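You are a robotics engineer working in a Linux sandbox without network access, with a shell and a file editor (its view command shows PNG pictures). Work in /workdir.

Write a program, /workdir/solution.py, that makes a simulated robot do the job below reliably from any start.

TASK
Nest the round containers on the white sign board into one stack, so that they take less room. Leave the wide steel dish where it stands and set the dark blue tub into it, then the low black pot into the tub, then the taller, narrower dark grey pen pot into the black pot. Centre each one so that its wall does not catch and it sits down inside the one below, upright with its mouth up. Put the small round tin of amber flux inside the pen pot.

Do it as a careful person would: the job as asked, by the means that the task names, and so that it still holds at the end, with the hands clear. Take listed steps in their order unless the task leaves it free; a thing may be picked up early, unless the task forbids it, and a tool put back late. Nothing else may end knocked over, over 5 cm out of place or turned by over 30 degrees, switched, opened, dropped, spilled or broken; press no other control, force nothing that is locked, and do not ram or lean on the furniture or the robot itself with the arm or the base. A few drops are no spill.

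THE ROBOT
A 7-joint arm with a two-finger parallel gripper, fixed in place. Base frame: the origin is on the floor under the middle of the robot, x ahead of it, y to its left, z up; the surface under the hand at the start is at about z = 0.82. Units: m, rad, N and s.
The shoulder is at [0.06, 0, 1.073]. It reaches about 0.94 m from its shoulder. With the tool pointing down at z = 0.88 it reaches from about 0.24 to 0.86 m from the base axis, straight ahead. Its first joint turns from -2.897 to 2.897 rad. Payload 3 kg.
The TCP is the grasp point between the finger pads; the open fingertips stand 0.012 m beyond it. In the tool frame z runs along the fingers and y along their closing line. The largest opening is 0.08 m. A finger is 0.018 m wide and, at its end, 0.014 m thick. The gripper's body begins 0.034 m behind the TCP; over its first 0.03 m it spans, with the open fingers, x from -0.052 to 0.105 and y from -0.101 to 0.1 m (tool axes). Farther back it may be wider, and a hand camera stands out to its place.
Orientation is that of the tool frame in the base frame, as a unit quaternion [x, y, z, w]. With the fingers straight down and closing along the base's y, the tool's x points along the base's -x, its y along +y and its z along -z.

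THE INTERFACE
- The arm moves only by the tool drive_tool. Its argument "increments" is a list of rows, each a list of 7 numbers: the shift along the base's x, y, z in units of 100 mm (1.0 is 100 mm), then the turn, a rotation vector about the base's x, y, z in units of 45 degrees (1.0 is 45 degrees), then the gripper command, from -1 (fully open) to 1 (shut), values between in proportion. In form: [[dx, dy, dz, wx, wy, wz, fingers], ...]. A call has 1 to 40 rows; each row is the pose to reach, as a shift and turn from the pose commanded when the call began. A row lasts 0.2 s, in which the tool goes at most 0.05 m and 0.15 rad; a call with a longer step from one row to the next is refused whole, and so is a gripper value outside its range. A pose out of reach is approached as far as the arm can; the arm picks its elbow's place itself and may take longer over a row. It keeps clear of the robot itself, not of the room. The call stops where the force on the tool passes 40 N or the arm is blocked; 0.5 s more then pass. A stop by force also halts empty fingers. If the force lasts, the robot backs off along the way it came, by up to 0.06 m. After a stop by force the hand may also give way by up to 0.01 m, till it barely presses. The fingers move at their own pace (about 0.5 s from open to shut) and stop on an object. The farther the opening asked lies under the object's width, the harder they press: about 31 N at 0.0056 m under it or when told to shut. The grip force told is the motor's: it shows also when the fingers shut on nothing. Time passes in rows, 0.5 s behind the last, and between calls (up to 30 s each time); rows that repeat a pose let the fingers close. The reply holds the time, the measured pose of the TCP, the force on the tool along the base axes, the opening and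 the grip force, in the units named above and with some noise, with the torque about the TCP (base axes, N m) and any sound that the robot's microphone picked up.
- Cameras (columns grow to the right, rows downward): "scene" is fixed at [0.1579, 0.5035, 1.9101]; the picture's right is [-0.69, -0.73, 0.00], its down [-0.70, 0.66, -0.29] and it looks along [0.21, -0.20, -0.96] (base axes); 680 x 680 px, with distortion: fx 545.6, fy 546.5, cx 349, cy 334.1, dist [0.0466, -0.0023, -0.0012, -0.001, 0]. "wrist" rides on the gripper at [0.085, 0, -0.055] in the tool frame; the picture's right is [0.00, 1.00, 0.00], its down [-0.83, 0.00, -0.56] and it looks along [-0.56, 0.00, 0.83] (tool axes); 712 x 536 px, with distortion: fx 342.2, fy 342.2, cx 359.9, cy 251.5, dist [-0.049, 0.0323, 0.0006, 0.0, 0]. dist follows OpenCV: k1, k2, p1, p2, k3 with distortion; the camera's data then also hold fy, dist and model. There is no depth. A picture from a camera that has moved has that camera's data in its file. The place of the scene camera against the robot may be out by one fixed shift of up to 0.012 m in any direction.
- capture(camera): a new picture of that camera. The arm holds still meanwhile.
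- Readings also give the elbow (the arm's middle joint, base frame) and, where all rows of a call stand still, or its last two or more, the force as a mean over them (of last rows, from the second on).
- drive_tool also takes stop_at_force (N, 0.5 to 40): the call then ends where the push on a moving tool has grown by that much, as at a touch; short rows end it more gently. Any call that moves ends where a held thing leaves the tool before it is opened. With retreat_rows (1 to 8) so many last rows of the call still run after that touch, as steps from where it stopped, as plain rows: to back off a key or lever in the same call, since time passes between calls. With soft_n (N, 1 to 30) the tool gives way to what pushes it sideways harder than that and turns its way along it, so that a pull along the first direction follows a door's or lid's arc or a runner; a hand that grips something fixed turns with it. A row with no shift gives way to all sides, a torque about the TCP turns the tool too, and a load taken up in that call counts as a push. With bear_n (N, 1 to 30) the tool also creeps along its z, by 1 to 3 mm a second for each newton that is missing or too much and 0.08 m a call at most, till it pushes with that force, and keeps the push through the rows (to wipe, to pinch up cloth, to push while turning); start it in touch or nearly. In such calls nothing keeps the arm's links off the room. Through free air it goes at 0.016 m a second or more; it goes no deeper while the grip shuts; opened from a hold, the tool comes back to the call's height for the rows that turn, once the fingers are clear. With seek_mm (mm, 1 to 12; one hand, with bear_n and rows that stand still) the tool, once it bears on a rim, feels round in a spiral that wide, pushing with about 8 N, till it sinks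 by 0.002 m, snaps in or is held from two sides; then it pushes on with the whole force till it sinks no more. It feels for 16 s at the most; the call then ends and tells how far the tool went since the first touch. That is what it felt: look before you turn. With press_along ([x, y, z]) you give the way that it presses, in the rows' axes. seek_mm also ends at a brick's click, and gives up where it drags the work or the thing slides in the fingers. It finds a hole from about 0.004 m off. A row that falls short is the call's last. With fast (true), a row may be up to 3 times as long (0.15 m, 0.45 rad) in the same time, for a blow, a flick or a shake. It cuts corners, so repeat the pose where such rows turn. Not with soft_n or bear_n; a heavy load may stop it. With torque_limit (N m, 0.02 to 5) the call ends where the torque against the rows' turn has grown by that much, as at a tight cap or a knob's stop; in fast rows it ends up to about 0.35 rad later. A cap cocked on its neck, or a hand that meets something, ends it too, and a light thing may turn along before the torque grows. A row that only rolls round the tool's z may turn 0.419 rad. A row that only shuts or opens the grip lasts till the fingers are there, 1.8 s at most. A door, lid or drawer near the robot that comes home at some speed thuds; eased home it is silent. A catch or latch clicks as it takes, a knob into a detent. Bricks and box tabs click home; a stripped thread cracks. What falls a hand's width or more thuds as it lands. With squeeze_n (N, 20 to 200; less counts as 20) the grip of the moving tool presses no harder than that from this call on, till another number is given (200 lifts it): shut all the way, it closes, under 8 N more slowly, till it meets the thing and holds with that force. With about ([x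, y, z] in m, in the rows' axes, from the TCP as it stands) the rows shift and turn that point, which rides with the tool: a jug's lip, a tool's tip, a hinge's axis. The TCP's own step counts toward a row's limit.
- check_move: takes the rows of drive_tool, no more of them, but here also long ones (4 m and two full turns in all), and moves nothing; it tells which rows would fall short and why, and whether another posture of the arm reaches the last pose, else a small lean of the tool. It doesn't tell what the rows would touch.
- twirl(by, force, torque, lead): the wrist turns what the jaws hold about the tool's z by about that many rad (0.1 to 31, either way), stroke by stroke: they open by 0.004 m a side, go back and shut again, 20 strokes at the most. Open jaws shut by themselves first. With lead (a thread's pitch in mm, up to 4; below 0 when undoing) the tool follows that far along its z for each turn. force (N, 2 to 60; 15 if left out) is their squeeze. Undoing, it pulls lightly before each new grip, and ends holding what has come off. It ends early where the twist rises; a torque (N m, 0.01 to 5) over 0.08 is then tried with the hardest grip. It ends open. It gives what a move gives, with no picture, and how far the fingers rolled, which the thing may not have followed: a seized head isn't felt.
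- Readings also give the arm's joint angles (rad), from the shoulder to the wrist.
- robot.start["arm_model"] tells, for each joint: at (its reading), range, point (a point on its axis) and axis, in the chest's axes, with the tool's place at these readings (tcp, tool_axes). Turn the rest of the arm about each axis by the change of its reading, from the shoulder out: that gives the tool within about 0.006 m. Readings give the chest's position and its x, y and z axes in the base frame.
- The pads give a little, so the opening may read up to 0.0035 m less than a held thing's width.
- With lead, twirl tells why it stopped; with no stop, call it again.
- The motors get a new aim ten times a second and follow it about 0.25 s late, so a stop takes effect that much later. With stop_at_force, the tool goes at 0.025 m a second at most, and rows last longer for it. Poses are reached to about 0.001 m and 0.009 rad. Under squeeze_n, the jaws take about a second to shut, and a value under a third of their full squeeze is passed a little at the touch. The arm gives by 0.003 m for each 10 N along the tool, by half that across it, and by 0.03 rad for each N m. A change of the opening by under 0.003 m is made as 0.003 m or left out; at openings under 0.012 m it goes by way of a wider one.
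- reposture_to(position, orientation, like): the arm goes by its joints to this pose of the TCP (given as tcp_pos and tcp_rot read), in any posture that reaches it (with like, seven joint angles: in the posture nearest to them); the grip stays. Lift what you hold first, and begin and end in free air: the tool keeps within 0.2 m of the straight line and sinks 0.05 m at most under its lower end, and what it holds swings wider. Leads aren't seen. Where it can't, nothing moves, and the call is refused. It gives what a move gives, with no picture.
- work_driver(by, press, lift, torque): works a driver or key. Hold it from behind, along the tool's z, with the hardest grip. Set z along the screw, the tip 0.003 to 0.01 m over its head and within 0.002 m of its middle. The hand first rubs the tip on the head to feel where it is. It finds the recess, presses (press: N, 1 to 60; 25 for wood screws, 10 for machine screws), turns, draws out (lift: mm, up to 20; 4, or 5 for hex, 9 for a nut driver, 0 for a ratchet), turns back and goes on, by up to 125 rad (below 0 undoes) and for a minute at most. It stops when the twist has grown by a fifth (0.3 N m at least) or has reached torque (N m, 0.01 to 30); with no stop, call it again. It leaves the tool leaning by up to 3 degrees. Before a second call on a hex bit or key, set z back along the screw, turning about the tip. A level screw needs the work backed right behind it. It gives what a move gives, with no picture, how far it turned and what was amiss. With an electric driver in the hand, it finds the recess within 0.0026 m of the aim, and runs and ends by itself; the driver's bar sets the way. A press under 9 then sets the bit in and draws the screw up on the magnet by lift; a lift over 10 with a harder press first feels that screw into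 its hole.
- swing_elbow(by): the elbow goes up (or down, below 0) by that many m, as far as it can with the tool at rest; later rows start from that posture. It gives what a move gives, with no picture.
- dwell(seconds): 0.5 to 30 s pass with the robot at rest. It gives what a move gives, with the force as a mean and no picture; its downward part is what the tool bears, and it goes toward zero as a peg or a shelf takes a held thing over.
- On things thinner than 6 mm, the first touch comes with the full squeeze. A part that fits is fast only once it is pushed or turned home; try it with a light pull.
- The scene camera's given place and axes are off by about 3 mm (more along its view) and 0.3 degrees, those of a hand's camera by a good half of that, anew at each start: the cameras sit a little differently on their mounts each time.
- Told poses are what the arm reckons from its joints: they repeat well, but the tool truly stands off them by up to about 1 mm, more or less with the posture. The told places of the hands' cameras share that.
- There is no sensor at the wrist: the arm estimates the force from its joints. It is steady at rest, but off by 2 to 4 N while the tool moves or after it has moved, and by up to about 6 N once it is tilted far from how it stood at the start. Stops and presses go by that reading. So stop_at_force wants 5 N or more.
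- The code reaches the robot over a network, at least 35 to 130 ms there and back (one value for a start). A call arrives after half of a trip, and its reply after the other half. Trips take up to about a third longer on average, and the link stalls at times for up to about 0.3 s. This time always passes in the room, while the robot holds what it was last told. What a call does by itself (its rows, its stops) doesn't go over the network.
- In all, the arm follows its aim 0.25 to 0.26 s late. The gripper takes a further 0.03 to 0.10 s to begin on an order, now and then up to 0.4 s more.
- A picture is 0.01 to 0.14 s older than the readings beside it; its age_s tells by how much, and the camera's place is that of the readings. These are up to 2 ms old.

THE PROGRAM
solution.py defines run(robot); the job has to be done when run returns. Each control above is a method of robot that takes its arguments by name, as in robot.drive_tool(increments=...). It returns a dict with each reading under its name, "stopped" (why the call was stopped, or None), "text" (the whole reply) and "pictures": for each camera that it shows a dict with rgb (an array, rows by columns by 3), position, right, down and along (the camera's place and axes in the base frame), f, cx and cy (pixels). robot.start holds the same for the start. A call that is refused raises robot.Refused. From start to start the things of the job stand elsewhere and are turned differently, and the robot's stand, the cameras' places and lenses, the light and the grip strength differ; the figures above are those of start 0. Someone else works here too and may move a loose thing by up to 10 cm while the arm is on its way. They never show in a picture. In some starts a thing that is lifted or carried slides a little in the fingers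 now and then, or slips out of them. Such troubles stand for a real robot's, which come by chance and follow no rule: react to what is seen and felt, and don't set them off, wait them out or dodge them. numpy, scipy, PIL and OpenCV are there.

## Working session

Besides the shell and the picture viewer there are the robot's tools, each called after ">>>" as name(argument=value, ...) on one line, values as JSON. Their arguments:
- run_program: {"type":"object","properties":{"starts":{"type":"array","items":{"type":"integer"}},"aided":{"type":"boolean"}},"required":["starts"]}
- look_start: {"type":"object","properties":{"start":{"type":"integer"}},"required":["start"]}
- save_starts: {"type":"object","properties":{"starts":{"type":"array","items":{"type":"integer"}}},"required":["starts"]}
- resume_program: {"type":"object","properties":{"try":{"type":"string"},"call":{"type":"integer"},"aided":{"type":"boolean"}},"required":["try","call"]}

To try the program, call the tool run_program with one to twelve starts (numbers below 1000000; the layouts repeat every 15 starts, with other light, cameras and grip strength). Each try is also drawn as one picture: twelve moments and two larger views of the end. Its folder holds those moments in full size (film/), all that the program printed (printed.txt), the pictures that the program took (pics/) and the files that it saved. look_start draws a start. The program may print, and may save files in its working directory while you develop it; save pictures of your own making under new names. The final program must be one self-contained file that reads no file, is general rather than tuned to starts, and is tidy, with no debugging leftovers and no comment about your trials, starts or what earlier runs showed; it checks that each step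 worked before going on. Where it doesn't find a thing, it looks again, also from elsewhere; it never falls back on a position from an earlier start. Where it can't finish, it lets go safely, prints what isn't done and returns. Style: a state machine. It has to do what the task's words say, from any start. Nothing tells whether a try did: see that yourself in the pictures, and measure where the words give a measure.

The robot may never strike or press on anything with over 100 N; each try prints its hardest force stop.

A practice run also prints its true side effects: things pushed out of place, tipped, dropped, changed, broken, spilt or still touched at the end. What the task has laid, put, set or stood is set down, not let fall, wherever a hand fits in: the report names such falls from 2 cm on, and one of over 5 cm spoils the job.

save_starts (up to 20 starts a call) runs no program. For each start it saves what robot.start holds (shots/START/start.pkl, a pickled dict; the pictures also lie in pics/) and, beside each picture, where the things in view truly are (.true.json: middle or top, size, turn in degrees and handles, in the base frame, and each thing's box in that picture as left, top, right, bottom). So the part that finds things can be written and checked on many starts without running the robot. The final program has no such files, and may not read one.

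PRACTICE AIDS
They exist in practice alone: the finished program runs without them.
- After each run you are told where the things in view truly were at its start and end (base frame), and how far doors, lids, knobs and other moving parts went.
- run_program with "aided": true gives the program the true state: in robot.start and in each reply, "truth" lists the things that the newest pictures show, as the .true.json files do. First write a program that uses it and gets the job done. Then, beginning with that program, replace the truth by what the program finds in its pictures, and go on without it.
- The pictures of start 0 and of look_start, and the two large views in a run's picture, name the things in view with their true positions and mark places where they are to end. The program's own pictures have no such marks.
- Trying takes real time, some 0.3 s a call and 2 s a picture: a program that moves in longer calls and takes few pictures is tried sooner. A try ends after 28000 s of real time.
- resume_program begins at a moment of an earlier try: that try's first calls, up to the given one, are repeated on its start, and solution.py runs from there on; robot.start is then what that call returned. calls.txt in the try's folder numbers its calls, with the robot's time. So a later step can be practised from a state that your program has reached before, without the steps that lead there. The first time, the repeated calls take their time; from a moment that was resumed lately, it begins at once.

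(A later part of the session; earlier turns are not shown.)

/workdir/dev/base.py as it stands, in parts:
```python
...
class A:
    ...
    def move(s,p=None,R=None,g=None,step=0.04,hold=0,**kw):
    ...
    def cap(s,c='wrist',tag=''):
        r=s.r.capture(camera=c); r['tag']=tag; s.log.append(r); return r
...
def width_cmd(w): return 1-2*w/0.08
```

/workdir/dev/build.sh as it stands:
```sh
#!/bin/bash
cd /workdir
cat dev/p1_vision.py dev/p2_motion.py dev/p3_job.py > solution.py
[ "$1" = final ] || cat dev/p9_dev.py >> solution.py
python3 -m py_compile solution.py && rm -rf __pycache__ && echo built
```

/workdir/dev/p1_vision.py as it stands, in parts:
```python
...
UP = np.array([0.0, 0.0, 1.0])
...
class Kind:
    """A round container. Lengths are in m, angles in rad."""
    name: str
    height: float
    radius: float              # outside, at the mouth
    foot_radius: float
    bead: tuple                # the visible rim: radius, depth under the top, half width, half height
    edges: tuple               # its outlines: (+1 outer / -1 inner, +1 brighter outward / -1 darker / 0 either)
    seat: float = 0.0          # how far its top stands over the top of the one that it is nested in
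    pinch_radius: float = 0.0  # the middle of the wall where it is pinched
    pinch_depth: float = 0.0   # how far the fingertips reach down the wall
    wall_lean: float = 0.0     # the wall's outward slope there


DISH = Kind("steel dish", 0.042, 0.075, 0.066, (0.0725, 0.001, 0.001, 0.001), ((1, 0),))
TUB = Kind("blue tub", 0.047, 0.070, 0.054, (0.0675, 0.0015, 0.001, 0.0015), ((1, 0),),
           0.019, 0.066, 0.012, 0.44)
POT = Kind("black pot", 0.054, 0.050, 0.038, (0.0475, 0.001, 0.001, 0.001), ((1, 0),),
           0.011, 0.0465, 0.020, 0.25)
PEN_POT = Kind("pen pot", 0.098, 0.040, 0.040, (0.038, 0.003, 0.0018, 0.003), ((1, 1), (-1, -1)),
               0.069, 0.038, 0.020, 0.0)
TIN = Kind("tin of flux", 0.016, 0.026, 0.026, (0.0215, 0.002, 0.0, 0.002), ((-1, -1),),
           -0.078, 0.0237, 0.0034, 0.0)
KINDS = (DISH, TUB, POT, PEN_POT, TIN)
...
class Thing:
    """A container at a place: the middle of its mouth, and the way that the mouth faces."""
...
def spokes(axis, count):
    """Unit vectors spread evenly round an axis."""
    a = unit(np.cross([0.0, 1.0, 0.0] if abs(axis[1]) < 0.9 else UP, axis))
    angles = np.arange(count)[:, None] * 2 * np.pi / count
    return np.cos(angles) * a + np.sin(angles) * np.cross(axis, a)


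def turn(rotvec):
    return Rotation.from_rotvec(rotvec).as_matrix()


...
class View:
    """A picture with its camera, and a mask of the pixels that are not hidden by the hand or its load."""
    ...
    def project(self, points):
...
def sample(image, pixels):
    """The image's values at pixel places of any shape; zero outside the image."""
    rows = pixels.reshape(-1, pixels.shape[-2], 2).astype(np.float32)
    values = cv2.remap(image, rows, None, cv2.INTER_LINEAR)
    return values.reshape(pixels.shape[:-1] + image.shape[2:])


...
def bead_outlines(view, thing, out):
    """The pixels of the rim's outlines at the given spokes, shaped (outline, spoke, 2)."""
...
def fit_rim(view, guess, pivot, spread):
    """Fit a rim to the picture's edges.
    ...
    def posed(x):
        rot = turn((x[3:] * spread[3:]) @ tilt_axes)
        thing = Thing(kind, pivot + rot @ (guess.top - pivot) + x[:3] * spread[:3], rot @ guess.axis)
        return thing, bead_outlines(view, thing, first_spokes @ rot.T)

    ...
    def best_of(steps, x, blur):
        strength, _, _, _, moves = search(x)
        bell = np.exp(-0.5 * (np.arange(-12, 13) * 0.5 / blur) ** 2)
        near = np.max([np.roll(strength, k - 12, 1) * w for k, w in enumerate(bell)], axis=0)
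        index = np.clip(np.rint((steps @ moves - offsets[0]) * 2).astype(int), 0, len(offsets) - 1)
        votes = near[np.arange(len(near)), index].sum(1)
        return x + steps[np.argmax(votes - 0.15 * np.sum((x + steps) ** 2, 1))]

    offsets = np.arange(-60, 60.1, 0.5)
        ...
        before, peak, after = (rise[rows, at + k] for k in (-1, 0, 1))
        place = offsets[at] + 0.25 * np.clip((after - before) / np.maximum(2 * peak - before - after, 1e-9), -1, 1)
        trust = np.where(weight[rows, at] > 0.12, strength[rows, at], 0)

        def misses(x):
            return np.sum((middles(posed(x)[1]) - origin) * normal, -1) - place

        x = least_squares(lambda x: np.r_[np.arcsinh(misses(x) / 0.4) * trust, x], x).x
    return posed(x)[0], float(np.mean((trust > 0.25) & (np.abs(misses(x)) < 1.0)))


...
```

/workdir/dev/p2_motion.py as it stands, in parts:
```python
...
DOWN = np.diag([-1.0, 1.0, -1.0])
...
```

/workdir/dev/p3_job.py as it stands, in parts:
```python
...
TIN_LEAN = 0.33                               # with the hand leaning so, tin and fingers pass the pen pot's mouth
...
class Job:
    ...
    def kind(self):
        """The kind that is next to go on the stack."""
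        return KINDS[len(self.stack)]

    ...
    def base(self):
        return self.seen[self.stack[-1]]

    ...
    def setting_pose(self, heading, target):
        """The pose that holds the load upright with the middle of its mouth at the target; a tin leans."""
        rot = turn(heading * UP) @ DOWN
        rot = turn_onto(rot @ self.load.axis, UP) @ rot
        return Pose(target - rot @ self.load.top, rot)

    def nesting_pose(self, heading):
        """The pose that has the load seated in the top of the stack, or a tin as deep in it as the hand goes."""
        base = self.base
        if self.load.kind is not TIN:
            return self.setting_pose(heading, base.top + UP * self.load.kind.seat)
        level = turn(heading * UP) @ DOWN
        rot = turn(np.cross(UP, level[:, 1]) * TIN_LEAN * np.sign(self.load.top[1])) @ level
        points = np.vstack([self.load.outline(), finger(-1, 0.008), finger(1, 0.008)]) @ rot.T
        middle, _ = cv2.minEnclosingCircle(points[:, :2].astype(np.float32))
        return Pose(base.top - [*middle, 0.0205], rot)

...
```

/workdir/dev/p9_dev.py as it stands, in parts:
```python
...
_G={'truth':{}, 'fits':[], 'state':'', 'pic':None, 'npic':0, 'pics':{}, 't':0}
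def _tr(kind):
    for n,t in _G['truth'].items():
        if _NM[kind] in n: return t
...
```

```bash
cd /workdir && ls runs && grep -E "FIT|STATE|STOP|grasp|TEXT" runs/010_start8/printed.txt | cut -c1-190 | head -70
```

```text
002_start14
003_start8
004_start8
005_start14
006_start14
007_start14
010_start8
STATE survey blue tub t=0
STATE sight_dish blue tub t=0
  FIT#0 sight_dish steel dish sup=0.94 top=[0.2394 0.2428 0.8643] tilt=0.3 d=[ 0.4 -3.2  2.3] err=[-0.6 -0.2  2.3] ttilt=0
STATE sight blue tub t=6
  FIT#1 sight blue tub sup=1.00 top=[0.6046 0.0778 0.8705] tilt=0.9 d=[-2.4 -0.2  3.5] err=[-1.8  0.7  4. ] ttilt=0
STATE reach blue tub t=12
  FIT#2 reach blue tub sup=0.78 top=[0.6064 0.0778 0.8688] tilt=1.2 d=[ 1.8  0.1 -1.7] err=[-0.   1.1  2.3] ttilt=0
  grasp [0.32 1.   0.  ] shift [ 1.3 -1.2 -3. ]
STATE pinch blue tub t=18
STATE lift blue tub t=22
  FIT#3 lift blue tub sup=0.50 top=[0.6061 0.0777 0.8806] tilt=9.4 d=[  0.2   0.2 -13.2] err=[ 1.5  1.5 -0.6] ttilt=10
  FIT#4 lift blue tub sup=0.62 top=[0.6069 0.0748 0.8822] tilt=11.2 d=[  1.   -2.7 -11.6] err=[ 1.4 -0.9  1.2] ttilt=10
STATE carry blue tub t=23
STATE align blue tub t=29
  FIT#5 align blue tub sup=0.64 top=[0.239  0.2432 0.9301] tilt=1.2 d=[-0.2 -0.3 -1.4] err=[-1.1 -1.3  0.6] ttilt=1
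  FIT#6 align steel dish sup=0.43 top=[0.2399 0.2448 0.8637] tilt=0.6 d=[ 0.4  2.  -0.6] err=[-0.3  1.8  1.7] ttilt=0
STATE lower blue tub t=30
   mv n=11 5 p=[0.2813, 0.3014, 0.8821] w=0.0039 F=[-0.4, -0.8, 1.7] q=[0.6, 0.21, 0.34, 2.33, -0.08, 1.27, 1.64] STOP stopped in row 6: the force on the tool changed by as much as was asked
STATE release blue tub t=34
STATE check blue tub t=37
  FIT#7 check blue tub sup=0.89 top=[0.2396 0.2436 0.8845] tilt=0.4 d=[-0.4 -1.1  1.7] err=[-1.4 -1.3  4. ] ttilt=0
STATE sight black pot t=43
  FIT#8 sight black pot sup=0.99 top=[0.7279 0.25   0.8757] tilt=0.4 d=[-1.1 -1.   1.7] err=[-2.2 -0.1  1.7] ttilt=0
STATE reach black pot t=50
  FIT#9 reach black pot sup=0.83 top=[0.7289 0.2483 0.8747] tilt=0.3 d=[ 1.  -1.7 -1. ] err=[-1.2 -1.7  0.7] ttilt=0
  grasp [ 0.36 -1.    0.  ] shift [ 1.3 -1.4 -3. ]
STATE pinch black pot t=55
STATE lift black pot t=59
  FIT#10 lift black pot sup=0.65 top=[0.7273 0.246  0.9001] tilt=1.8 d=[-2.3 -2.2  0.8] err=[-1.5 -1.1  0.1] ttilt=2
STATE carry black pot t=60
STATE align black pot t=66
  FIT#11 align black pot sup=0.61 top=[0.2391 0.2438 0.96  ] tilt=1.0 d=[-0.7  0.   0.4] err=[ 0.6 -0.2 -0. ] ttilt=0
  FIT#12 align blue tub sup=0.53 top=[0.2431 0.2441 0.884 ] tilt=0.6 d=[ 3.4  0.5 -0.4] err=[ 1.9 -0.8  3.5] ttilt=0
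  FIT#13 align black pot sup=0.61 top=[0.2431 0.2443 0.9582] tilt=0.1 d=[-0.4  0.8  0.8] err=[1.  0.3 1.2] ttilt=1
  FIT#14 align blue tub sup=0.47 top=[0.2431 0.2444 0.8842] tilt=0.8 d=[-0.   0.3  0.1] err=[ 1.7 -0.6  3.7] ttilt=0
STATE lower black pot t=69
   mv n=12 5 p=[0.2791, 0.2704, 0.8841] w=0.0045 F=[-0.8, -0.2, 2.4] q=[0.65, -0.12, 0.23, 2.73, 0.12, 0.76, -1.38] STOP stopped in row 9: the force on the tool changed by as much as was ask
STATE release black pot t=74
STATE check black pot t=77
  FIT#15 check black pot sup=0.71 top=[0.2452 0.2496 0.8964] tilt=2.3 d=[2.  5.2 1.3] err=[-1.2 -0.4  4.5] ttilt=0
STATE sight pen pot t=82
  FIT#16 sight pen pot sup=0.51 top=[0.1445 0.4328 0.9225] tilt=1.4 d=[-0.5 -0.2  4.5] err=[-0.6 -2.4  4.5] ttilt=0
STATE reach pen pot t=86
  FIT#17 reach pen pot sup=0.39 top=[0.1458 0.4311 0.9214] tilt=0.4 d=[ 1.3 -1.7 -1.1] err=[ 0.5 -3.   3.4] ttilt=0
  grasp [ 1.38 -1.    0.  ] shift [ 1.2 -1.4 -3. ]
STATE recover pen pot t=90
STATE sight pen pot t=93
  FIT#18 sight pen pot sup=0.52 top=[0.1446 0.4326 0.9226] tilt=1.5 d=[ 0.1 -0.3  4.6] err=[-0.6 -2.7  4.6] ttilt=0
STATE reach pen pot t=95
  FIT#19 reach pen pot sup=0.40 top=[0.146  0.4313 0.9215] tilt=0.3 d=[ 1.4 -1.3 -1.1] err=[ 0.8 -2.8  3.5] ttilt=0
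  grasp [ 1.38 -1.    0.  ] shift [ 1.2 -1.5 -3. ]
STATE recover pen pot t=99
STATE sight pen pot t=102
  FIT#20 sight pen pot sup=0.55 top=[0.1446 0.4329 0.9225] tilt=1.6 d=[-0.   0.4  4.5] err=[-0.5 -2.4  4.5] ttilt=0
STATE reach pen pot t=104
  FIT#21 reach pen pot sup=0.39 top=[0.1461 0.4313 0.9215] tilt=0.3 d=[ 1.5 -1.7 -1. ] err=[ 0.8 -2.8  3.5] ttilt=0
  grasp [ 1.38 -1.    0.  ] shift [ 1.2 -1.6 -3. ]
STATE recover pen pot t=108
STATE sight pen pot t=111
  FIT#22 sight pen pot sup=0.54 top=[0.1446 0.4327 0.9228] tilt=1.5 d=[ 0.  -0.2  4.8] err=[-0.6 -2.6  4.8] ttilt=0
STATE reach pen pot t=113
  FIT#23 reach pen pot sup=0.44 top=[0.1436 0.4319 0.9211] tilt=0.2 d=[-1.1 -0.8 -1.7] err=[-1.4 -2.3  3.1] ttilt=0
  grasp [1.38 1.   0.  ] shift [ 1.2 -1.6 -3. ]
STATE recover pen pot t=118
STATE sight pen pot t=121
  FIT#24 sight pen pot sup=0.51 top=[0.1446 0.4327 0.9226] tilt=1.5 d=[ 0.  -0.   4.6] err=[-0.5 -2.6  4.6] ttilt=0
STATE reach pen pot t=123
  FIT#25 reach pen pot sup=0.38 top=[0.1459 0.4314 0.9216] tilt=0.4 d=[ 1.3 -1.3 -1. ] err=[ 0.6 -2.7  3.6] ttilt=0
  grasp [ 1.38 -1.    0.  ] shift [ 1.2 -1.6 -3. ]
STATE recover pen pot t=128
```

```bash
cd /workdir && cat dev/base.py dev/cam.py dev/t_cal.py dev/t_detect.py; cat shots/8/pics/*scene.true.json | python3 -c "
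import json,sys
d=json.load(sys.stdin)
d=d if isinstance(d,list) else d.get('things',d)
for t in d: print(t)
" | cut -c1-220 | head -40
```

```text
import numpy as np, pickle
from scipy.spatial.transform import Rotation as Rot
def down(yaw, tilt=0.0):
    # camera looks toward heading yaw; tilt>0 leans the fingers toward the heading
    R0=np.diag([-1.,1.,-1.])
    return Rot.from_euler('z',yaw).as_matrix()@Rot.from_euler('y',-tilt).as_matrix()@R0
class A:
    def __init__(s,robot):
        s.r=robot; s.last=robot.start; s.g=-1.0; s.log=[]
        s.p=np.array(s.last['tcp_pos']); s.R=Rot.from_quat(s.last['tcp_rot']).as_matrix()
    def meas(s): return np.array(s.last['tcp_pos']),Rot.from_quat(s.last['tcp_rot']).as_matrix()
    def move(s,p=None,R=None,g=None,step=0.04,hold=0,**kw):
        p=s.p if p is None else np.array(p,float); R=s.R if R is None else R
        if g is not None: s.g=g
        d=p-s.p; w=Rot.from_matrix(R@s.R.T).as_rotvec()
        n=max(1,int(np.ceil(max(np.linalg.norm(d)/step,np.linalg.norm(w)/0.13))))
        rows=[list(d*k/n*10)+list(w*k/n/(np.pi/4))+[s.g] for k in range(1,n+1)]
        rows+= [rows[-1]]*hold
        s.last=s.r.drive_tool(increments=[[float(x) for x in r] for r in rows],**kw)
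        if s.last['stopped']: s.p,s.R=s.meas()
        else: s.p,s.R=p,R
        l=s.last
        print('mv',np.round(p,4),'->',l['tcp_pos'],l['tcp_rot'],'F',l['contact_force'],'T',l['torque'],'w',l['width'],l['grip_force'],l['stopped'],'t',l['time'],list(l.get('pictures',{}) or {}))
        return l
    def cap(s,c='wrist',tag=''):
        r=s.r.capture(camera=c); r['tag']=tag; s.log.append(r); return r
    def save(s): pickle.dump(s.log,open('log.pkl','wb'))
def truth(r,name):
    for t in r['truth']:
        if name in t['name']: return t
def width_cmd(w): return 1-2*w/0.08
import numpy as np, cv2
def proj(pic,P):
    P=np.asarray(P,float)-pic['position']
    x=P@pic['right'];y=P@pic['down'];z=P@pic['along']
    x=x/z;y=y/z
    k1,k2,p1,p2,k3=pic['dist'];r2=x*x+y*y;k=1+r2*(k1+r2*(k2+r2*k3))
    return np.stack([pic['f']*(x*k+2*p1*x*y+p2*(r2+2*x*x))+pic['cx'],pic['fy']*(y*k+p1*(r2+2*y*y)+2*p2*x*y)+pic['cy']],-1)
def rectify(pic,c,z,half=0.09,res=0.00025):
    g=np.arange(-half,half,res)
    X,Y=np.meshgrid(g,-g)
    uv=proj(pic,np.stack([X+c[0],Y+c[1],np.full_like(X,z)],-1)).astype(np.float32)
    return cv2.remap(pic['rgb'],uv[...,0],uv[...,1],cv2.INTER_CUBIC)
import sys,json,pickle,time
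exec(open('dev/p1_vision.py').read())
A=[]
for i in range(60):
    s=pickle.load(open(f'shots/{i}/start.pkl','rb'))
    b,sc=camera_shift(View(s['pictures']['wrist']),np.array(s['tcp_pos']),Rotation.from_quat(s['tcp_rot']).as_matrix(),s['width'])
    A.append(np.r_[b*1000,sc])
    if i in(8,14) or sc<0.4: print(i,np.round(A[-1],2))
A=np.array(A);print(np.round(A.mean(0),2),np.round(np.median(A,0),2),np.round(A.std(0),2),np.round(A.min(0),2),np.round(A.max(0),2))
import sys,json,pickle,time
exec(open('dev/p1_vision.py').read())
NAMES={DISH:'dish',TUB:'tub',POT:'scrap pot',PEN_POT:'pen pot',TIN:'tin of'}
good={k:[] for k in KINDS}; FP={k:[] for k in KINDS}; MISS={k:[] for k in KINDS}
for i in range(60):
    s=pickle.load(open(f'shots/{i}/start.pkl','rb'))
    tr=json.load(open(f'shots/{i}/pics/000_scene.true.json'))['things']
    v=View(s['pictures']['scene']); v.hide_arm(s)
    for k in KINDS:
        t=[t for t in tr if NAMES[k] in t['name']][0]
        hits=detect(v,k,BOARD_Z+k.height,(0.35,0.2),0.75)
        ok=False
        for sc,h in hits:
            e=np.linalg.norm(h.top[:2]-t['centre'][:2])
            if e<0.03: ok=True; good[k].append((sc,e))
            else: FP[k].append((i,round(sc,2),round(float(e),2)))
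        if not ok:
            th=Thing(k,np.r_[t['centre'][:2],BOARD_Z+k.height],UP); out=spokes(UP,48)
            fr=sample(v.free,v.project(th.top+out*k.radius)).mean()
            if fr>0.7:
                mouth=np.vstack([th.top+out*k.bead[0]*x for x in (0.2,0.4,0.6,0.75,0.85)])
                MISS[k].append((i,round(float(fr),2),round(float(np.median(v.seen(v.grey,mouth))),2),round(float(np.mean(v.seen(v.warmth,mouth)<-0.12)),2),round(float(np.median(v.seen(v.warmth,mouth))),2),bool(likeness(v,th))))
for k in KINDS:
    g=np.array(good[k]); print(k.name,len(g),np.round(np.percentile(g[:,0],[0,10,50,100]),2),np.round(np.percentile(g[:,1],[50,100]),4),'\n  FP',FP[k][:12],len(FP[k]),'\n  MISS',MISS[k][:12])
{'name': 'blue plastic tub', 'centre': [0.606, 0.077, 0.843], 'size': [0.14, 0.136, 0.047], 'yaw': 70.0, 'tilt': 0, 'foot_top_z': [0.82, 0.867], 'box': [407, 447, 483, 524]}
{'name': 'steel parts dish', 'centre': [0.24, 0.243, 0.841], 'size': [0.15, 0.146, 0.042], 'yaw': -155.0, 'tilt': 0, 'foot_top_z': [0.82, 0.862], 'box': [257, 302, 333, 377]}
{'name': 'black scrap pot', 'centre': [0.73, 0.25, 0.847], 'size': [0.1, 0.098, 0.054], 'yaw': 38.0, 'tilt': 0, 'foot_top_z': [0.82, 0.874], 'box': [507, 394, 563, 448]}
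{'name': 'pen pot', 'centre': [0.145, 0.434, 0.869], 'size': [0.08, 0.08, 0.098], 'yaw': -93.0, 'tilt': 0, 'foot_top_z': [0.82, 0.918], 'box': [259, 205, 306, 260]}
{'name': 'tin of rosin flux', 'centre': [0.27, 0.645, 0.828], 'size': [0.052, 0.052, 0.016], 'yaw': -136.0, 'tilt': 0, 'foot_top_z': [0.82, 0.836], 'box': [363, 153, 388, 181]}
{'name': 'curled blue liner scrap', 'centre': [0.689, -0.116, 0.834], 'corners': [[0.764, -0.144, 0.837], [0.676, -0.073, 0.829], [0.644, -0.134, 0.831], [0.761, -0.146, 0.838]], 'top_z': 0.852, 'own_corners': [[0.764, -
```

```bash
cd /workdir && cat > dev/lib.py <<'EOF'
import sys,json,pickle,time,glob
exec(open('/workdir/dev/p1_vision.py').read())
exec(open('/workdir/dev/p2_motion.py').read())
KN={k.name:k for k in KINDS}
def load(run): return pickle.load(open(glob.glob(f'/workdir/runs/{run}*/fits.pkl')[0],'rb'))
def mkview(f,shift=None):
    v=View(f['pic'],f['shift'] if shift is None else shift)
    v.free=np.unpackbits(f['free'])[:v.grey.size].reshape(v.grey.shape).astype(np.float32)
    return v
def crop(v,pic,pts,draw=(),S=4,pad=14,gamma=1.0,size=None):
    px=v.project(pts); x0,y0=np.maximum(px.min(0)-pad,0).astype(int); x1,y1=np.minimum(px.max(0)+pad,[711,535]).astype(int)
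    im=np.asarray(pic['rgb'])[y0:y1,x0:x1]
    if size: S=size/max(im.shape[:2])
    im=(255*(im/255.)**gamma).astype(np.uint8)
    im=cv2.resize(im,None,fx=S,fy=S,interpolation=cv2.INTER_CUBIC)
    for p,c in draw:
        if p.shape[-1]==3: p=v.project(p)
        for q in p.reshape(-1,2):
            cv2.circle(im,(int(round((q[0]-x0+.5)*S-.5)),int(round((q[1]-y0+.5)*S-.5))),1,c,-1)
    if size:
        o=np.zeros((size+2,size+2,3),np.uint8); o[:im.shape[0],:im.shape[1]]=im; im=o
    return im
def save(name,ims,cols=2):
    while len(ims)%cols: ims.append(np.zeros_like(ims[0]))
    cv2.imwrite(f'/workdir/pics/{name}.png',np.vstack([np.hstack(ims[i:i+cols]) for i in range(0,len(ims),cols)])[...,::-1])
EOF
cat > /tmp/a.py <<'EOF'
exec(open('/workdir/dev/lib.py').read())
F=load('010')
ims=[]
for i in (16,17,12,15):
    f=F[i]; v=mkview(f); k=KN[f['kind']]; t=f['truth']
    top=np.array([*t['centre'][:2],t['foot_top_z'][1]])
    th=Thing(k,top,UP); r=Thing(k,f['res'][0],f['res'][1])
    ims.append(crop(v,f['pic'],top+spokes(UP,48)*k.radius,[(top+spokes(UP,72)*k.radius,(255,0,0)),(bead_outlines(v,r,spokes(r.axis,72)),(0,255,0))],size=760,gamma=0.6))
save('cal1',ims)
EOF
python3 /tmp/a.py
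```

```text
(no output)
```

View /workdir/pics/cal1.png

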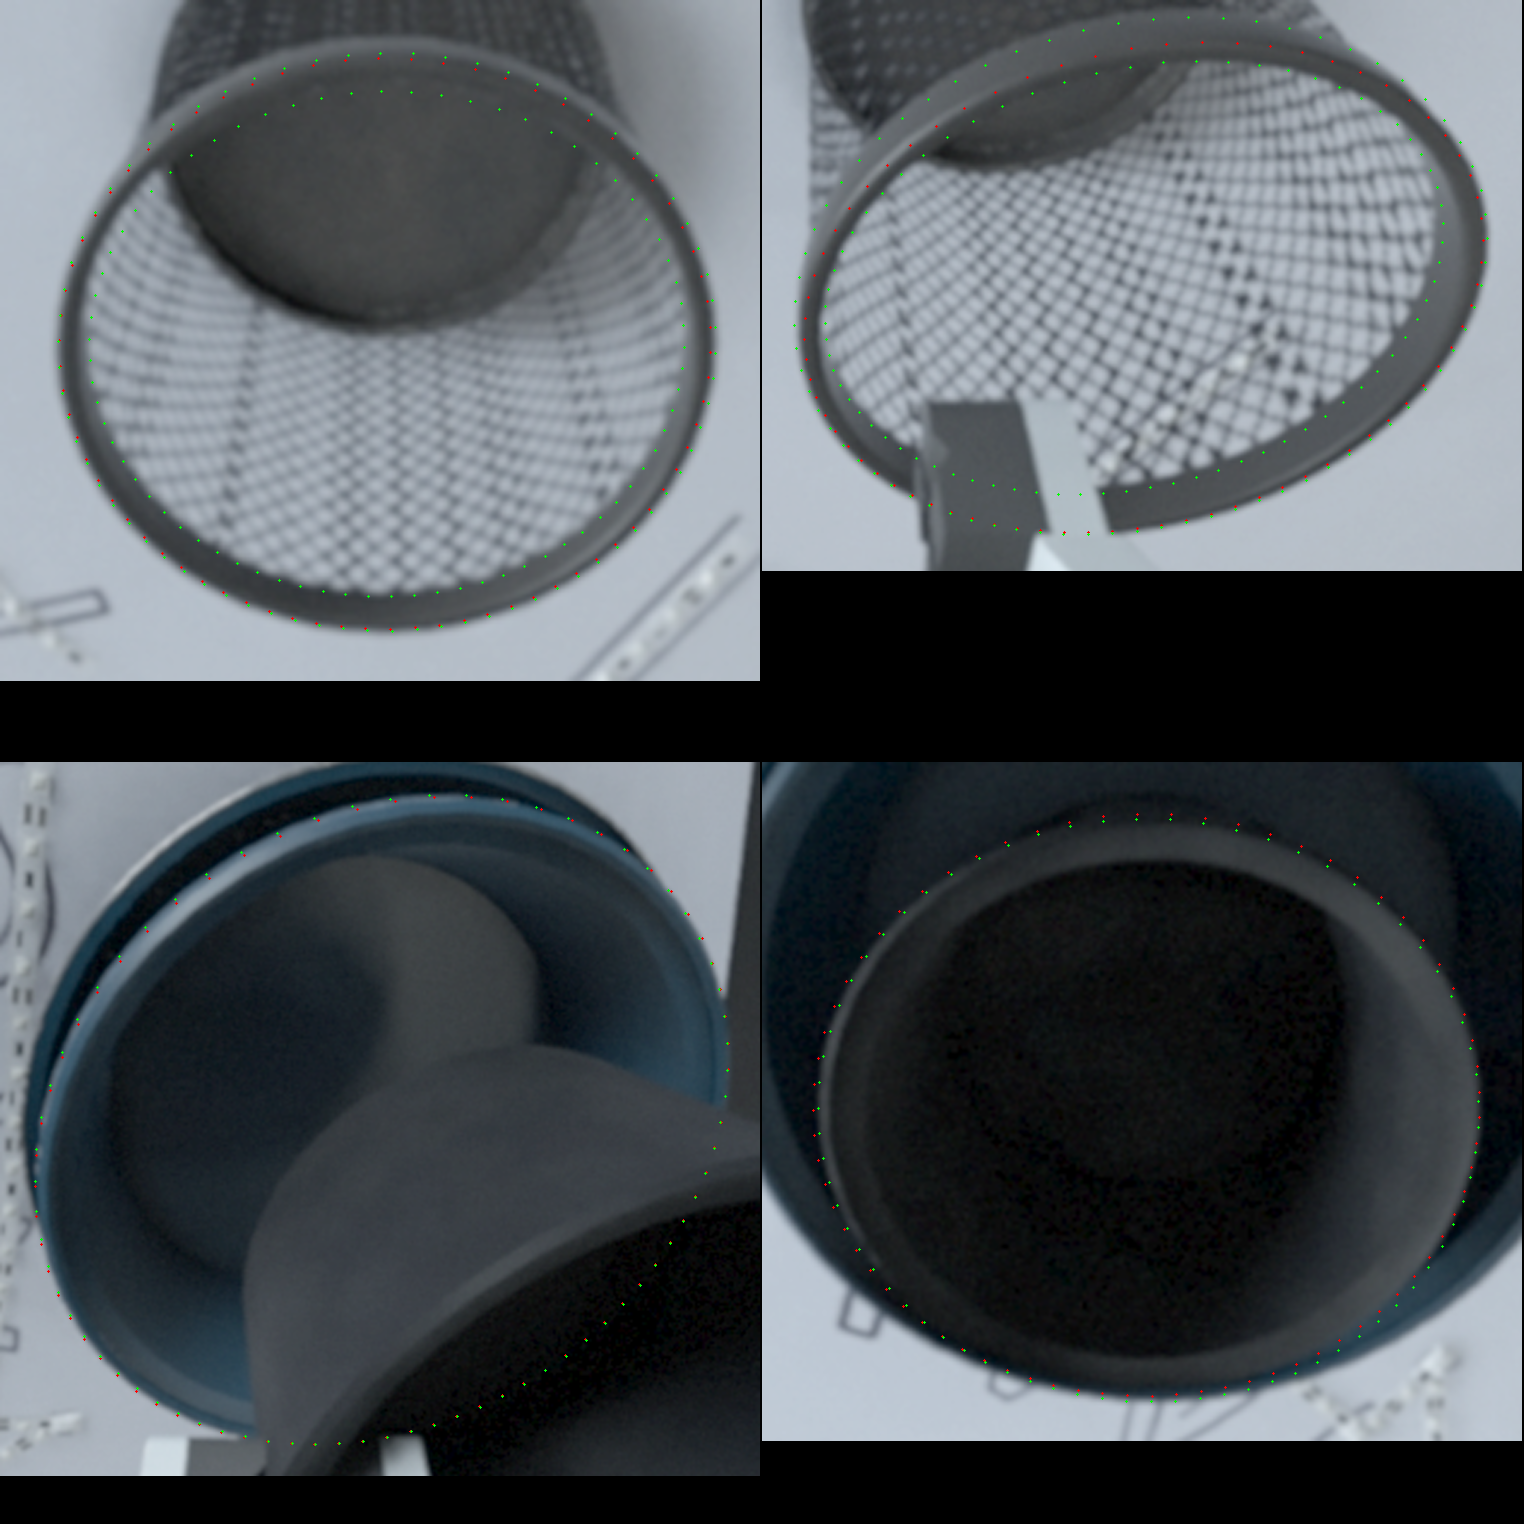

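```bash
cd /workdir && awk '/STATE pinch black/,/STATE sight pen/' runs/010_start8/printed.txt | cut -c1-200 | head -40; cat runs/010_start8/calls.txt | sed -n 30,62p | cut -c1-120; python3 - <<'EOF'
exec(open('/workdir/dev/lib.py').read())
F=load('010')
for i in (11,12,13,14,15): print(F[i]['truth'],F[i]['reading'])
EOF
```

```text
STATE pinch black pot t=55
   mv n=1  p=[0.7463, 0.2009, 0.8904] w=0.0222 F=[-0.1, -0.6, -0.1] q=[0.31, 0.74, -0.1, 1.45, 0.37, 1.02, -0.33] 
   mv n=5 8 p=[0.745, 0.2064, 0.8668] w=0.0222 F=[0.3, -0.5, 1.0] q=[0.32, 0.77, -0.09, 1.46, 0.38, 0.98, -0.33] 
   mv n=3  p=[0.7451, 0.2064, 0.8663] w=0.0045 F=[-0.5, -0.5, 0.1] q=[0.31, 0.77, -0.09, 1.45, 0.38, 0.98, -0.33] 
STATE lift black pot t=59
   mv n=4  p=[0.7451, 0.2065, 0.8915] w=0.0045 F=[-0.5, -0.2, -0.1] q=[0.31, 0.74, -0.09, 1.45, 0.37, 1.02, -0.32] 
  FIT#10 lift black pot sup=0.65 top=[0.7273 0.246  0.9001] tilt=1.8 d=[-2.3 -2.2  0.8] err=[-1.5 -1.1  0.1] ttilt=2
STATE carry black pot t=60
   mv n=3  p=[0.7445, 0.206, 0.9512] w=0.0045 F=[-0.8, -0.8, 0.1] q=[0.31, 0.66, -0.1, 1.43, 0.35, 1.12, -0.29] 
   mv n=19  p=[0.2744, 0.2703, 0.952] w=0.0045 F=[0.5, 0.4, -0.3] q=[0.66, -0.31, 0.22, 2.7, 0.13, 0.98, -1.38] 
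STATE align black pot t=66
  FIT#11 align black pot sup=0.61 top=[0.2391 0.2438 0.96  ] tilt=1.0 d=[-0.7  0.   0.4] err=[ 0.6 -0.2 -0. ] ttilt=0
  FIT#12 align blue tub sup=0.53 top=[0.2431 0.2441 0.884 ] tilt=0.6 d=[ 3.4  0.5 -0.4] err=[ 1.9 -0.8  3.5] ttilt=0
   mv n=1  p=[0.2787, 0.2699, 0.949] w=0.0045 F=[-0.3, -0.1, 0.1] q=[0.66, -0.29, 0.21, 2.69, 0.14, 0.98, -1.4] 
  FIT#13 align black pot sup=0.61 top=[0.2431 0.2443 0.9582] tilt=0.1 d=[-0.4  0.8  0.8] err=[1.  0.3 1.2] ttilt=1
  FIT#14 align blue tub sup=0.47 top=[0.2431 0.2444 0.8842] tilt=0.8 d=[-0.   0.3  0.1] err=[ 1.7 -0.6  3.7] ttilt=0
   mv n=1  p=[0.2786, 0.27, 0.949] w=0.0045 F=[-0.3, -0.1, 0.1] q=[0.66, -0.29, 0.21, 2.69, 0.14, 0.98, -1.4] 
STATE lower black pot t=69
   mv n=11 6 p=[0.2789, 0.2704, 0.8946] w=0.0045 F=[-0.8, -0.8, 1.1] q=[0.65, -0.15, 0.22, 2.73, 0.13, 0.8, -1.39] 
   mv n=12 5 p=[0.2791, 0.2704, 0.8841] w=0.0045 F=[-0.8, -0.2, 2.4] q=[0.65, -0.12, 0.23, 2.73, 0.12, 0.76, -1.38] STOP stopped in row 9: the force on the tool changed by as much as was asked; the co
STATE release black pot t=74
   mv n=3  p=[0.2787, 0.2701, 0.8841] w=0.0123 F=[-1.6, -1.0, 1.6] q=[0.65, -0.12, 0.23, 2.73, 0.12, 0.76, -1.38] 
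   mv n=4  p=[0.2868, 0.2759, 0.9232] w=0.0126 F=[-0.5, 0.3, 0.3] q=[0.65, -0.2, 0.22, 2.68, 0.12, 0.89, -1.38] 
STATE check black pot t=77
   mv n=2  p=[0.2867, 0.2762, 0.9532] w=0.0795 F=[-0.6, -0.7, -0.2] q=[0.65, -0.27, 0.21, 2.65, 0.13, 0.99, -1.39] 
   mv n=13  p=[0.246, 0.2477, 0.9852] w=0.0795 F=[0.2, -0.9, 0.3] q=[0.54, -0.71, 0.44, 2.91, 0.35, 0.92, -0.26] 
  FIT#15 check black pot sup=0.71 top=[0.2452 0.2496 0.8964] tilt=2.3 d=[2.  5.2 1.3] err=[-1.2 -0.4  4.5] ttilt=0
STATE sight pen pot t=82
30 50.0 s capture
31 52.9 s drive_tool
32 53.7 s drive_tool
33 54.7 s drive_tool
34 54.8 s capture
35 55.9 s drive_tool
36 57.5 s drive_tool
37 58.9 s drive_tool
38 60.3 s drive_tool
39 60.4 s capture
40 61.9 s drive_tool
41 66.4 s drive_tool
42 66.5 s capture
43 67.6 s drive_tool
44 67.7 s capture
45 69.0 s drive_tool
46 71.8 s drive_tool
47 74.2 s drive_tool
48 75.6 s drive_tool
49 77.0 s drive_tool
50 78.6 s drive_tool
51 81.8 s drive_tool
52 81.9 s capture
53 83.0 s capture
54 86.1 s drive_tool
55 86.2 s capture
56 88.9 s drive_tool
57 90.1 s drive_tool
58 90.2 s capture
59 91.8 s drive_tool
60 93.0 s drive_tool
61 93.0 s capture
62 95.0 s drive_tool
{'name': 'black scrap pot', 'centre': [0.239, 0.244, 0.933], 'size': [0.1, 0.098, 0.054], 'yaw': 145.0, 'tilt': 0, 'foot_top_z': [0.905, 0.96]} {'tcp_pos': [0.2744, 0.2703, 0.952], 'tcp_rot': [0.876, -0.469, -0.044, 0.105], 'width': 0.0045}
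{'name': 'blue plastic tub', 'centre': [0.241, 0.245, 0.857], 'size': [0.14, 0.136, 0.047], 'yaw': 16.0, 'tilt': 0, 'foot_top_z': [0.834, 0.881]} {'tcp_pos': [0.2744, 0.2703, 0.952], 'tcp_rot': [0.876, -0.469, -0.044, 0.105], 'width': 0.0045}
{'name': 'black scrap pot', 'centre': [0.242, 0.244, 0.93], 'size': [0.1, 0.098, 0.054], 'yaw': 145.0, 'tilt': 1, 'foot_top_z': [0.902, 0.959]} {'tcp_pos': [0.2787, 0.2699, 0.949], 'tcp_rot': [0.875, -0.469, -0.053, 0.106], 'width': 0.0045}
{'name': 'blue plastic tub', 'centre': [0.241, 0.245, 0.857], 'size': [0.14, 0.136, 0.047], 'yaw': 16.0, 'tilt': 0, 'foot_top_z': [0.834, 0.881]} {'tcp_pos': [0.2787, 0.2699, 0.949], 'tcp_rot': [0.875, -0.469, -0.053, 0.106], 'width': 0.0045}
{'name': 'black scrap pot', 'centre': [0.246, 0.251, 0.865], 'size': [0.1, 0.098, 0.054], 'yaw': 126.0, 'tilt': 0, 'foot_top_z': [0.838, 0.892]} {'tcp_pos': [0.246, 0.2477, 0.9852], 'tcp_rot': [-0.446, 0.895, -0.001, 0.006], 'width': 0.0795}
```

```bash
cd /workdir && cat dev/base.py > solution.py && cat >> solution.py <<'EOF'
def show(a,tag):
    r=a.cap('wrist',tag)
    print(tag,[(t['name'][:9],t['centre'],t['yaw'],t['tilt'],t['foot_top_z']) for t in r['truth'] if any(n in t['name'] for n in('tub','scrap pot','dish'))])
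def run(robot):
    a=A(robot); a.g=1.0
    show(a,'held')
    a.move(g=width_cmd(0.0125),hold=2); show(a,'open')
    for i in range(6):
        a.move(a.p-a.R[:,2]*0.005); show(a,'back%d'%i)
EOF
```

```text
(no output)
```

>>> resume_program(try="010_start8", call=47, aided=true)

```text
start 8: the program ran to its end; ended at 82 s after 15 calls; force stops 0; side effects: none; picture: runs/011_start8/film.png
truly, at the start (base frame, m): blue plastic tub middle [0.606, 0.077, 0.843], turned 70.0 degrees; steel parts dish middle [0.24, 0.243, 0.841], turned -155.0 degrees; black scrap pot middle [0.73, 0.25, 0.847], turned 38.0 degrees; pen pot middle [0.145, 0.434, 0.869], turned -93.0 degrees; tin of rosin flux middle [0.27, 0.645, 0.828], turned -136.0 degrees; curled blue liner scrap middle [0.689, -0.116, 0.834], its own corners [[0.764, -0.144, 0.837], [0.689, -0.073, 0.829], [0.69, -0.069, 0.827], [0.76, -0.14, 0.837]], 66% lying open
truly, at the end (base frame, m): blue plastic tub middle [0.242, 0.247, 0.857], turned 21.0 degrees; steel parts dish middle [0.242, 0.244, 0.841], turned -155.0 degrees; black scrap pot middle [0.246, 0.248, 0.865], turned 134.0 degrees; pen pot middle [0.145, 0.434, 0.869], turned -93.0 degrees; tin of rosin flux middle [0.27, 0.645, 0.828], turned -136.0 degrees; black smartphone middle [0.577, 0.403, 0.825], turned -89.0 degrees; silver foil pouch middle [0.638, 0.514, 0.825]
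truly, parts that move: black smartphone side button slides from 0 (shut) to 1 (open) mm: -0 at the start, -0 to -0 on the way, -0 at the end
.866], 145.0, 1, [0.838, 0.894])]
mv [0.2793 0.2705 0.8841] -> [0.2789, 0.2702, 0.8841] [0.875, -0.469, -0.05, 0.109] F [-1.9, -0.8, 0.7] T [-0.02, -0.09, -0.23] w 0.0123 0.1 None t 75.9 []
open [('blue plas', [0.244, 0.245, 0.859], 18.0, 2, [0.833, 0.886]), ('steel par', [0.241, 0.244, 0.841], -155.0, 0, [0.82, 0.862]), ('black scr', [0.245, 0.246, 0.867], 144.0, 2, [0.838, 0.897])]
mv [0.2802 0.2712 0.889 ] -> [0.2797, 0.2706, 0.8888] [0.875, -0.469, -0.05, 0.109] F [-1.5, -0.7, 0.6] T [-0.04, 0.04, -0.22] w 0.0123 0.1 None t 76.9 []
back0 [('blue plas', [0.245, 0.245, 0.861], 19.0, 2, [0.834, 0.888]), ('steel par', [0.241, 0.244, 0.841], -155.0, 0, [0.82, 0.862]), ('black scr', [0.245, 0.246, 0.868], 146.0, 2, [0.839, 0.898])]
mv [0.2812 0.2719 0.8938] -> [0.2808, 0.2716, 0.894] [0.875, -0.469, -0.05, 0.109] F [-1.6, -1.2, 0.0] T [-0.08, -0.01, -0.22] w 0.0123 0.0 None t 77.8 []
back1 [('blue plas', [0.247, 0.245, 0.863], 21.0, 4, [0.834, 0.893]), ('steel par', [0.241, 0.244, 0.841], -155.0, 0, [0.82, 0.862]), ('black scr', [0.247, 0.246, 0.871], 147.0, 4, [0.84, 0.903])]
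mv [0.2821 0.2727 0.8987] -> [0.281, 0.2724, 0.899] [0.875, -0.469, -0.05, 0.109] F [-1.4, -0.6, 0.4] T [-0.17, 0.01, -0.16] w 0.0123 0.1 None t 78.8 []
back2 [('blue plas', [0.247, 0.245, 0.865], 22.0, 5, [0.835, 0.895]), ('steel par', [0.241, 0.244, 0.841], -155.0, 0, [0.82, 0.862]), ('black scr', [0.247, 0.246, 0.872], 148.0, 5, [0.839, 0.906])]
mv [0.2831 0.2734 0.9035] -> [0.2823, 0.2729, 0.9034] [0.875, -0.469, -0.05, 0.109] F [-1.3, -1.2, 0.2] T [-0.11, 0.05, -0.08] w 0.0123 0.1 None t 79.7 []
back3 [('blue plas', [0.248, 0.246, 0.866], 21.0, 8, [0.833, 0.899]), ('steel par', [0.241, 0.244, 0.841], -155.0, 0, [0.82, 0.862]), ('black scr', [0.248, 0.246, 0.874], 148.0, 8, [0.837, 0.91])]
mv [0.284  0.2741 0.9084] -> [0.2838, 0.2738, 0.909] [0.875, -0.469, -0.05, 0.108] F [-0.9, 0.0, -0.3] T [-0.12, -0.03, -0.1] w 0.0126 0.0 None t 80.6 []
back4 [('blue plas', [0.242, 0.247, 0.857], 21.0, 0, [0.834, 0.881]), ('steel par', [0.242, 0.244, 0.841], -155.0, 0, [0.82, 0.862]), ('black scr', [0.246, 0.248, 0.865], 134.0, 0, [0.838, 0.892])]
mv [0.285  0.2748 0.9132] -> [0.284, 0.2747, 0.9134] [0.875, -0.469, -0.05, 0.109] F [-0.6, -0.3, 0.5] T [-0.12, -0.02, -0.04] w 0.0126 0.2 None t 81.5 []
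back5 [('blue plas', [0.242, 0.247, 0.857], 21.0, 0, [0.834, 0.881]), ('steel par', [0.242, 0.244, 0.841], -155.0, 0, [0.82, 0.862]), ('black scr', [0.246, 0.248, 0.865], 134.0, 0, [0.838, 0.892])]
```

```bash
cd /workdir && cat > /tmp/b.py <<'EOF'
exec(open('/workdir/dev/lib.py').read())
F=load('010')
from scipy.optimize import minimize
def test(k,idx):
    out=[]
    for i in idx:
        f=F[i]; v=V[i]; t=f['truth']
        top=np.array([*t['centre'][:2],t['foot_top_z'][1]])
        th,s=fit_rim(v,Thing(k,top,UP),top,(0.001,0.001,0.001,0.01))
        out.append([*((th.top-top)*1000),np.degrees(th.tilt),s])
    return np.array(out)
V={i:mkview(F[i]) for i in (0,6,1,2,7,12,8,9,15,16,17,23)}
np.set_printoptions(precision=1,suppress=True,linewidth=200)
t0=time.time()
for bead in [(.0385,.004,.0013,.004),(.0385,.0035,.0015,.0035),(.0385,.0045,.0015,.0045),(.0385,.005,.0015,.005),(.039,.004,.0015,.004)]:
    r=test(replace(PEN_POT,bead=bead,edges=((1,0),(-1,0))),(16,17,23)); print(bead,r[:,:4].ravel(),r[:,4]*100)
for k,idx,beads in ((DISH,(0,6),[(.0735,.001,.001,.001),(.0735,.0015,.0015,.0015)]),(TUB,(1,2,7,12),[(.069,.0015,.001,.0015),(.069,.001,.001,.001),(.069,.002,.001,.002)]),(POT,(8,9,15),[(.0482,.001,.001,.001),(.049,.001,.001,.001),(.0485,.002,.001,.002)])):
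    for bead in beads:
        r=test(replace(k,bead=bead),idx); print(k.name,bead,r[:,:4].ravel(),r[:,4]*100)
print(time.time()-t0)
EOF
python3 /tmp/b.py
```

```text
(0.0385, 0.004, 0.0013, 0.004) [-0.5 -2.   3.9  0.7  0.6 -1.8  3.   0.7 -0.8 -1.   2.7  0.9] [77.8 56.9 56.9]
(0.0385, 0.0035, 0.0015, 0.0035) [-0.5 -1.9  3.6  0.8  0.5 -1.4  0.8  1.  -0.9 -1.2  2.6  1.1] [70.1 46.5 54.9]
(0.0385, 0.0045, 0.0015, 0.0045) [-0.5 -1.7  4.1  0.5  0.6 -1.7  2.9  0.5 -0.8 -1.2  2.7  0.7] [84.  65.3 61.8]
(0.0385, 0.005, 0.0015, 0.005) [-0.5 -1.5  4.3  0.8  0.5 -1.7  3.1  1.  -0.8 -1.1  2.9  1.2] [84.7 61.8 66.7]
(0.039, 0.004, 0.0015, 0.004) [-0.3 -0.8  2.1  0.3  0.3 -0.6  1.8  0.6 -0.1 -0.1  1.5  0.7] [82.6 59.7 54.9]
steel dish (0.0735, 0.001, 0.001, 0.001) [ 0.1  0.6  0.2  0.3  0.  -0.1  0.   0.8] [93.1 41.7]
steel dish (0.0735, 0.0015, 0.0015, 0.0015) [ 0.4  1.  -0.4  0.3  0.1 -1.  -0.3  0.8] [93.1 41.7]
blue tub (0.069, 0.0015, 0.001, 0.0015) [ 0.5  1.   0.3  0.9  2.9 -0.7  0.1  1.2 -0.4  0.   0.2  0.3  0.1 -0.   0.3  0.7] [100.   77.8  87.5  52.8]
blue tub (0.069, 0.001, 0.001, 0.001) [ 0.5  1.   0.1  0.8  2.9 -0.7 -0.3  0.8 -0.4  0.   0.   0.4  0.1 -0.   0.   0.9] [100.   79.2  87.5  52.8]
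blue tub (0.069, 0.002, 0.001, 0.002) [ 0.5  1.   0.5  1.   2.9 -0.6  0.6  1.6 -0.4  0.   0.4  0.3  0.1 -0.   0.4  0.5] [100.   76.4  88.9  52.8]
black pot (0.0482, 0.001, 0.001, 0.001) [-1.   0.4 -0.4  0.4 -0.3 -0.4 -0.4  0.3 -0.1 -0.2  2.1  1.4] [98.6 83.3 72.2]
black pot (0.049, 0.001, 0.001, 0.001) [ 0.3  0.9 -2.7  0.4  0.7  1.1 -1.8  0.3  0.7  0.9 -0.1  1.3] [98.6 83.3 69.4]
black pot (0.0485, 0.002, 0.001, 0.002) [-0.4  0.6 -0.7  0.9  0.3  0.4 -0.3  1.1  0.2  0.2  1.7  1.1] [98.6 79.2 66.7]
8.414154291152954
```

```bash
cd /workdir && df -h . | tail -1 && du -sh runs && python3 - <<'EOF'
import re
p='dev/p1_vision.py'; s=open(p).read()
s=s.replace("(0.0725, 0.001, 0.001, 0.001)","(0.0735, 0.001, 0.001, 0.001)")
s=s.replace("(0.0675, 0.0015, 0.001, 0.0015), ((1, 0),),\n           0.019, 0.066, 0.012, 0.44)","(0.069, 0.001, 0.001, 0.001), ((1, 0),),\n           0.019, 0.066, 0.0125, 0.44)")
s=s.replace("(0.0475, 0.001, 0.001, 0.001), ((1, 0),),\n           0.011, 0.0465, 0.020, 0.25)","(0.0483, 0.001, 0.001, 0.001), ((1, 0),),\n           0.011, 0.0465, 0.012, 0.25, 0.0025)")
s=s.replace("(0.038, 0.003, 0.0018, 0.003), ((1, 1), (-1, -1))","(0.0392, 0.0045, 0.0015, 0.0045), ((1, 0), (-1, 0))")
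s=s.replace("    wall_lean: float = 0.0     # the wall's outward slope there\n","    wall_lean: float = 0.0     # the wall's outward slope there\n    finger_room: float = 0.0   # how far from the middle it is set down, so that the outer finger can open\n")
s=s.replace("""    return posed(x)[0], float(np.mean((trust > 0.25) & (np.abs(misses(x)) < 1.0)))""",
"""    in_view = sample(view.free, origin[None])[0] > 0.99
    on_edge = (trust > 0.25) & (np.abs(misses(x)) < 1.0)
    return posed(x)[0], float(on_edge.sum() / max(in_view.sum(), len(in_view) / 4))""")
open(p,'w').write(s)
p='dev/p3_job.py'; s=open(p).read()
s=s.replace("""            return self.setting_pose(heading, base.top + UP * self.load.kind.seat)
        level = turn(heading * UP) @ DOWN
""","""            return self.setting_pose(heading, base.top + UP * kind.seat + inward * kind.finger_room)
""")
s=s.replace("""        base = self.base
        if self.load.kind is not TIN:
""","""        base, kind, level = self.base, self.load.kind, turn(heading * UP) @ DOWN
        inward = level[:, 1] * np.sign(self.load.top[1])
        if kind is not TIN:
""")
s=s.replace("rot = turn(np.cross(UP, level[:, 1]) * TIN_LEAN * np.sign(self.load.top[1])) @ level","rot = turn(np.cross(UP, inward) * TIN_LEAN) @ level")
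open(p,'w').write(s)
p='dev/p9_dev.py'; s=open(p).read()
s=s.replace("""        return x
    def drive_tool""","""        L=[]
        for k in KINDS:
            t=_tr(k)
            if t:
                o=_G.setdefault('old',{}).get(k); n=(t['centre'],t['tilt'],t['foot_top_z'])
                if o!=n: L.append('%s %s tilt %s z %s'%(k.name,*n))
                _G['old'][k]=n
        if L: print('  TRUE',' | '.join(L))
        return x
    def drive_tool""")
open(p,'w').write(s)
EOF
dev/build.sh
```

```text
/dev/vda        252G  1.8G   80G   3% /
193M	runs
built
```

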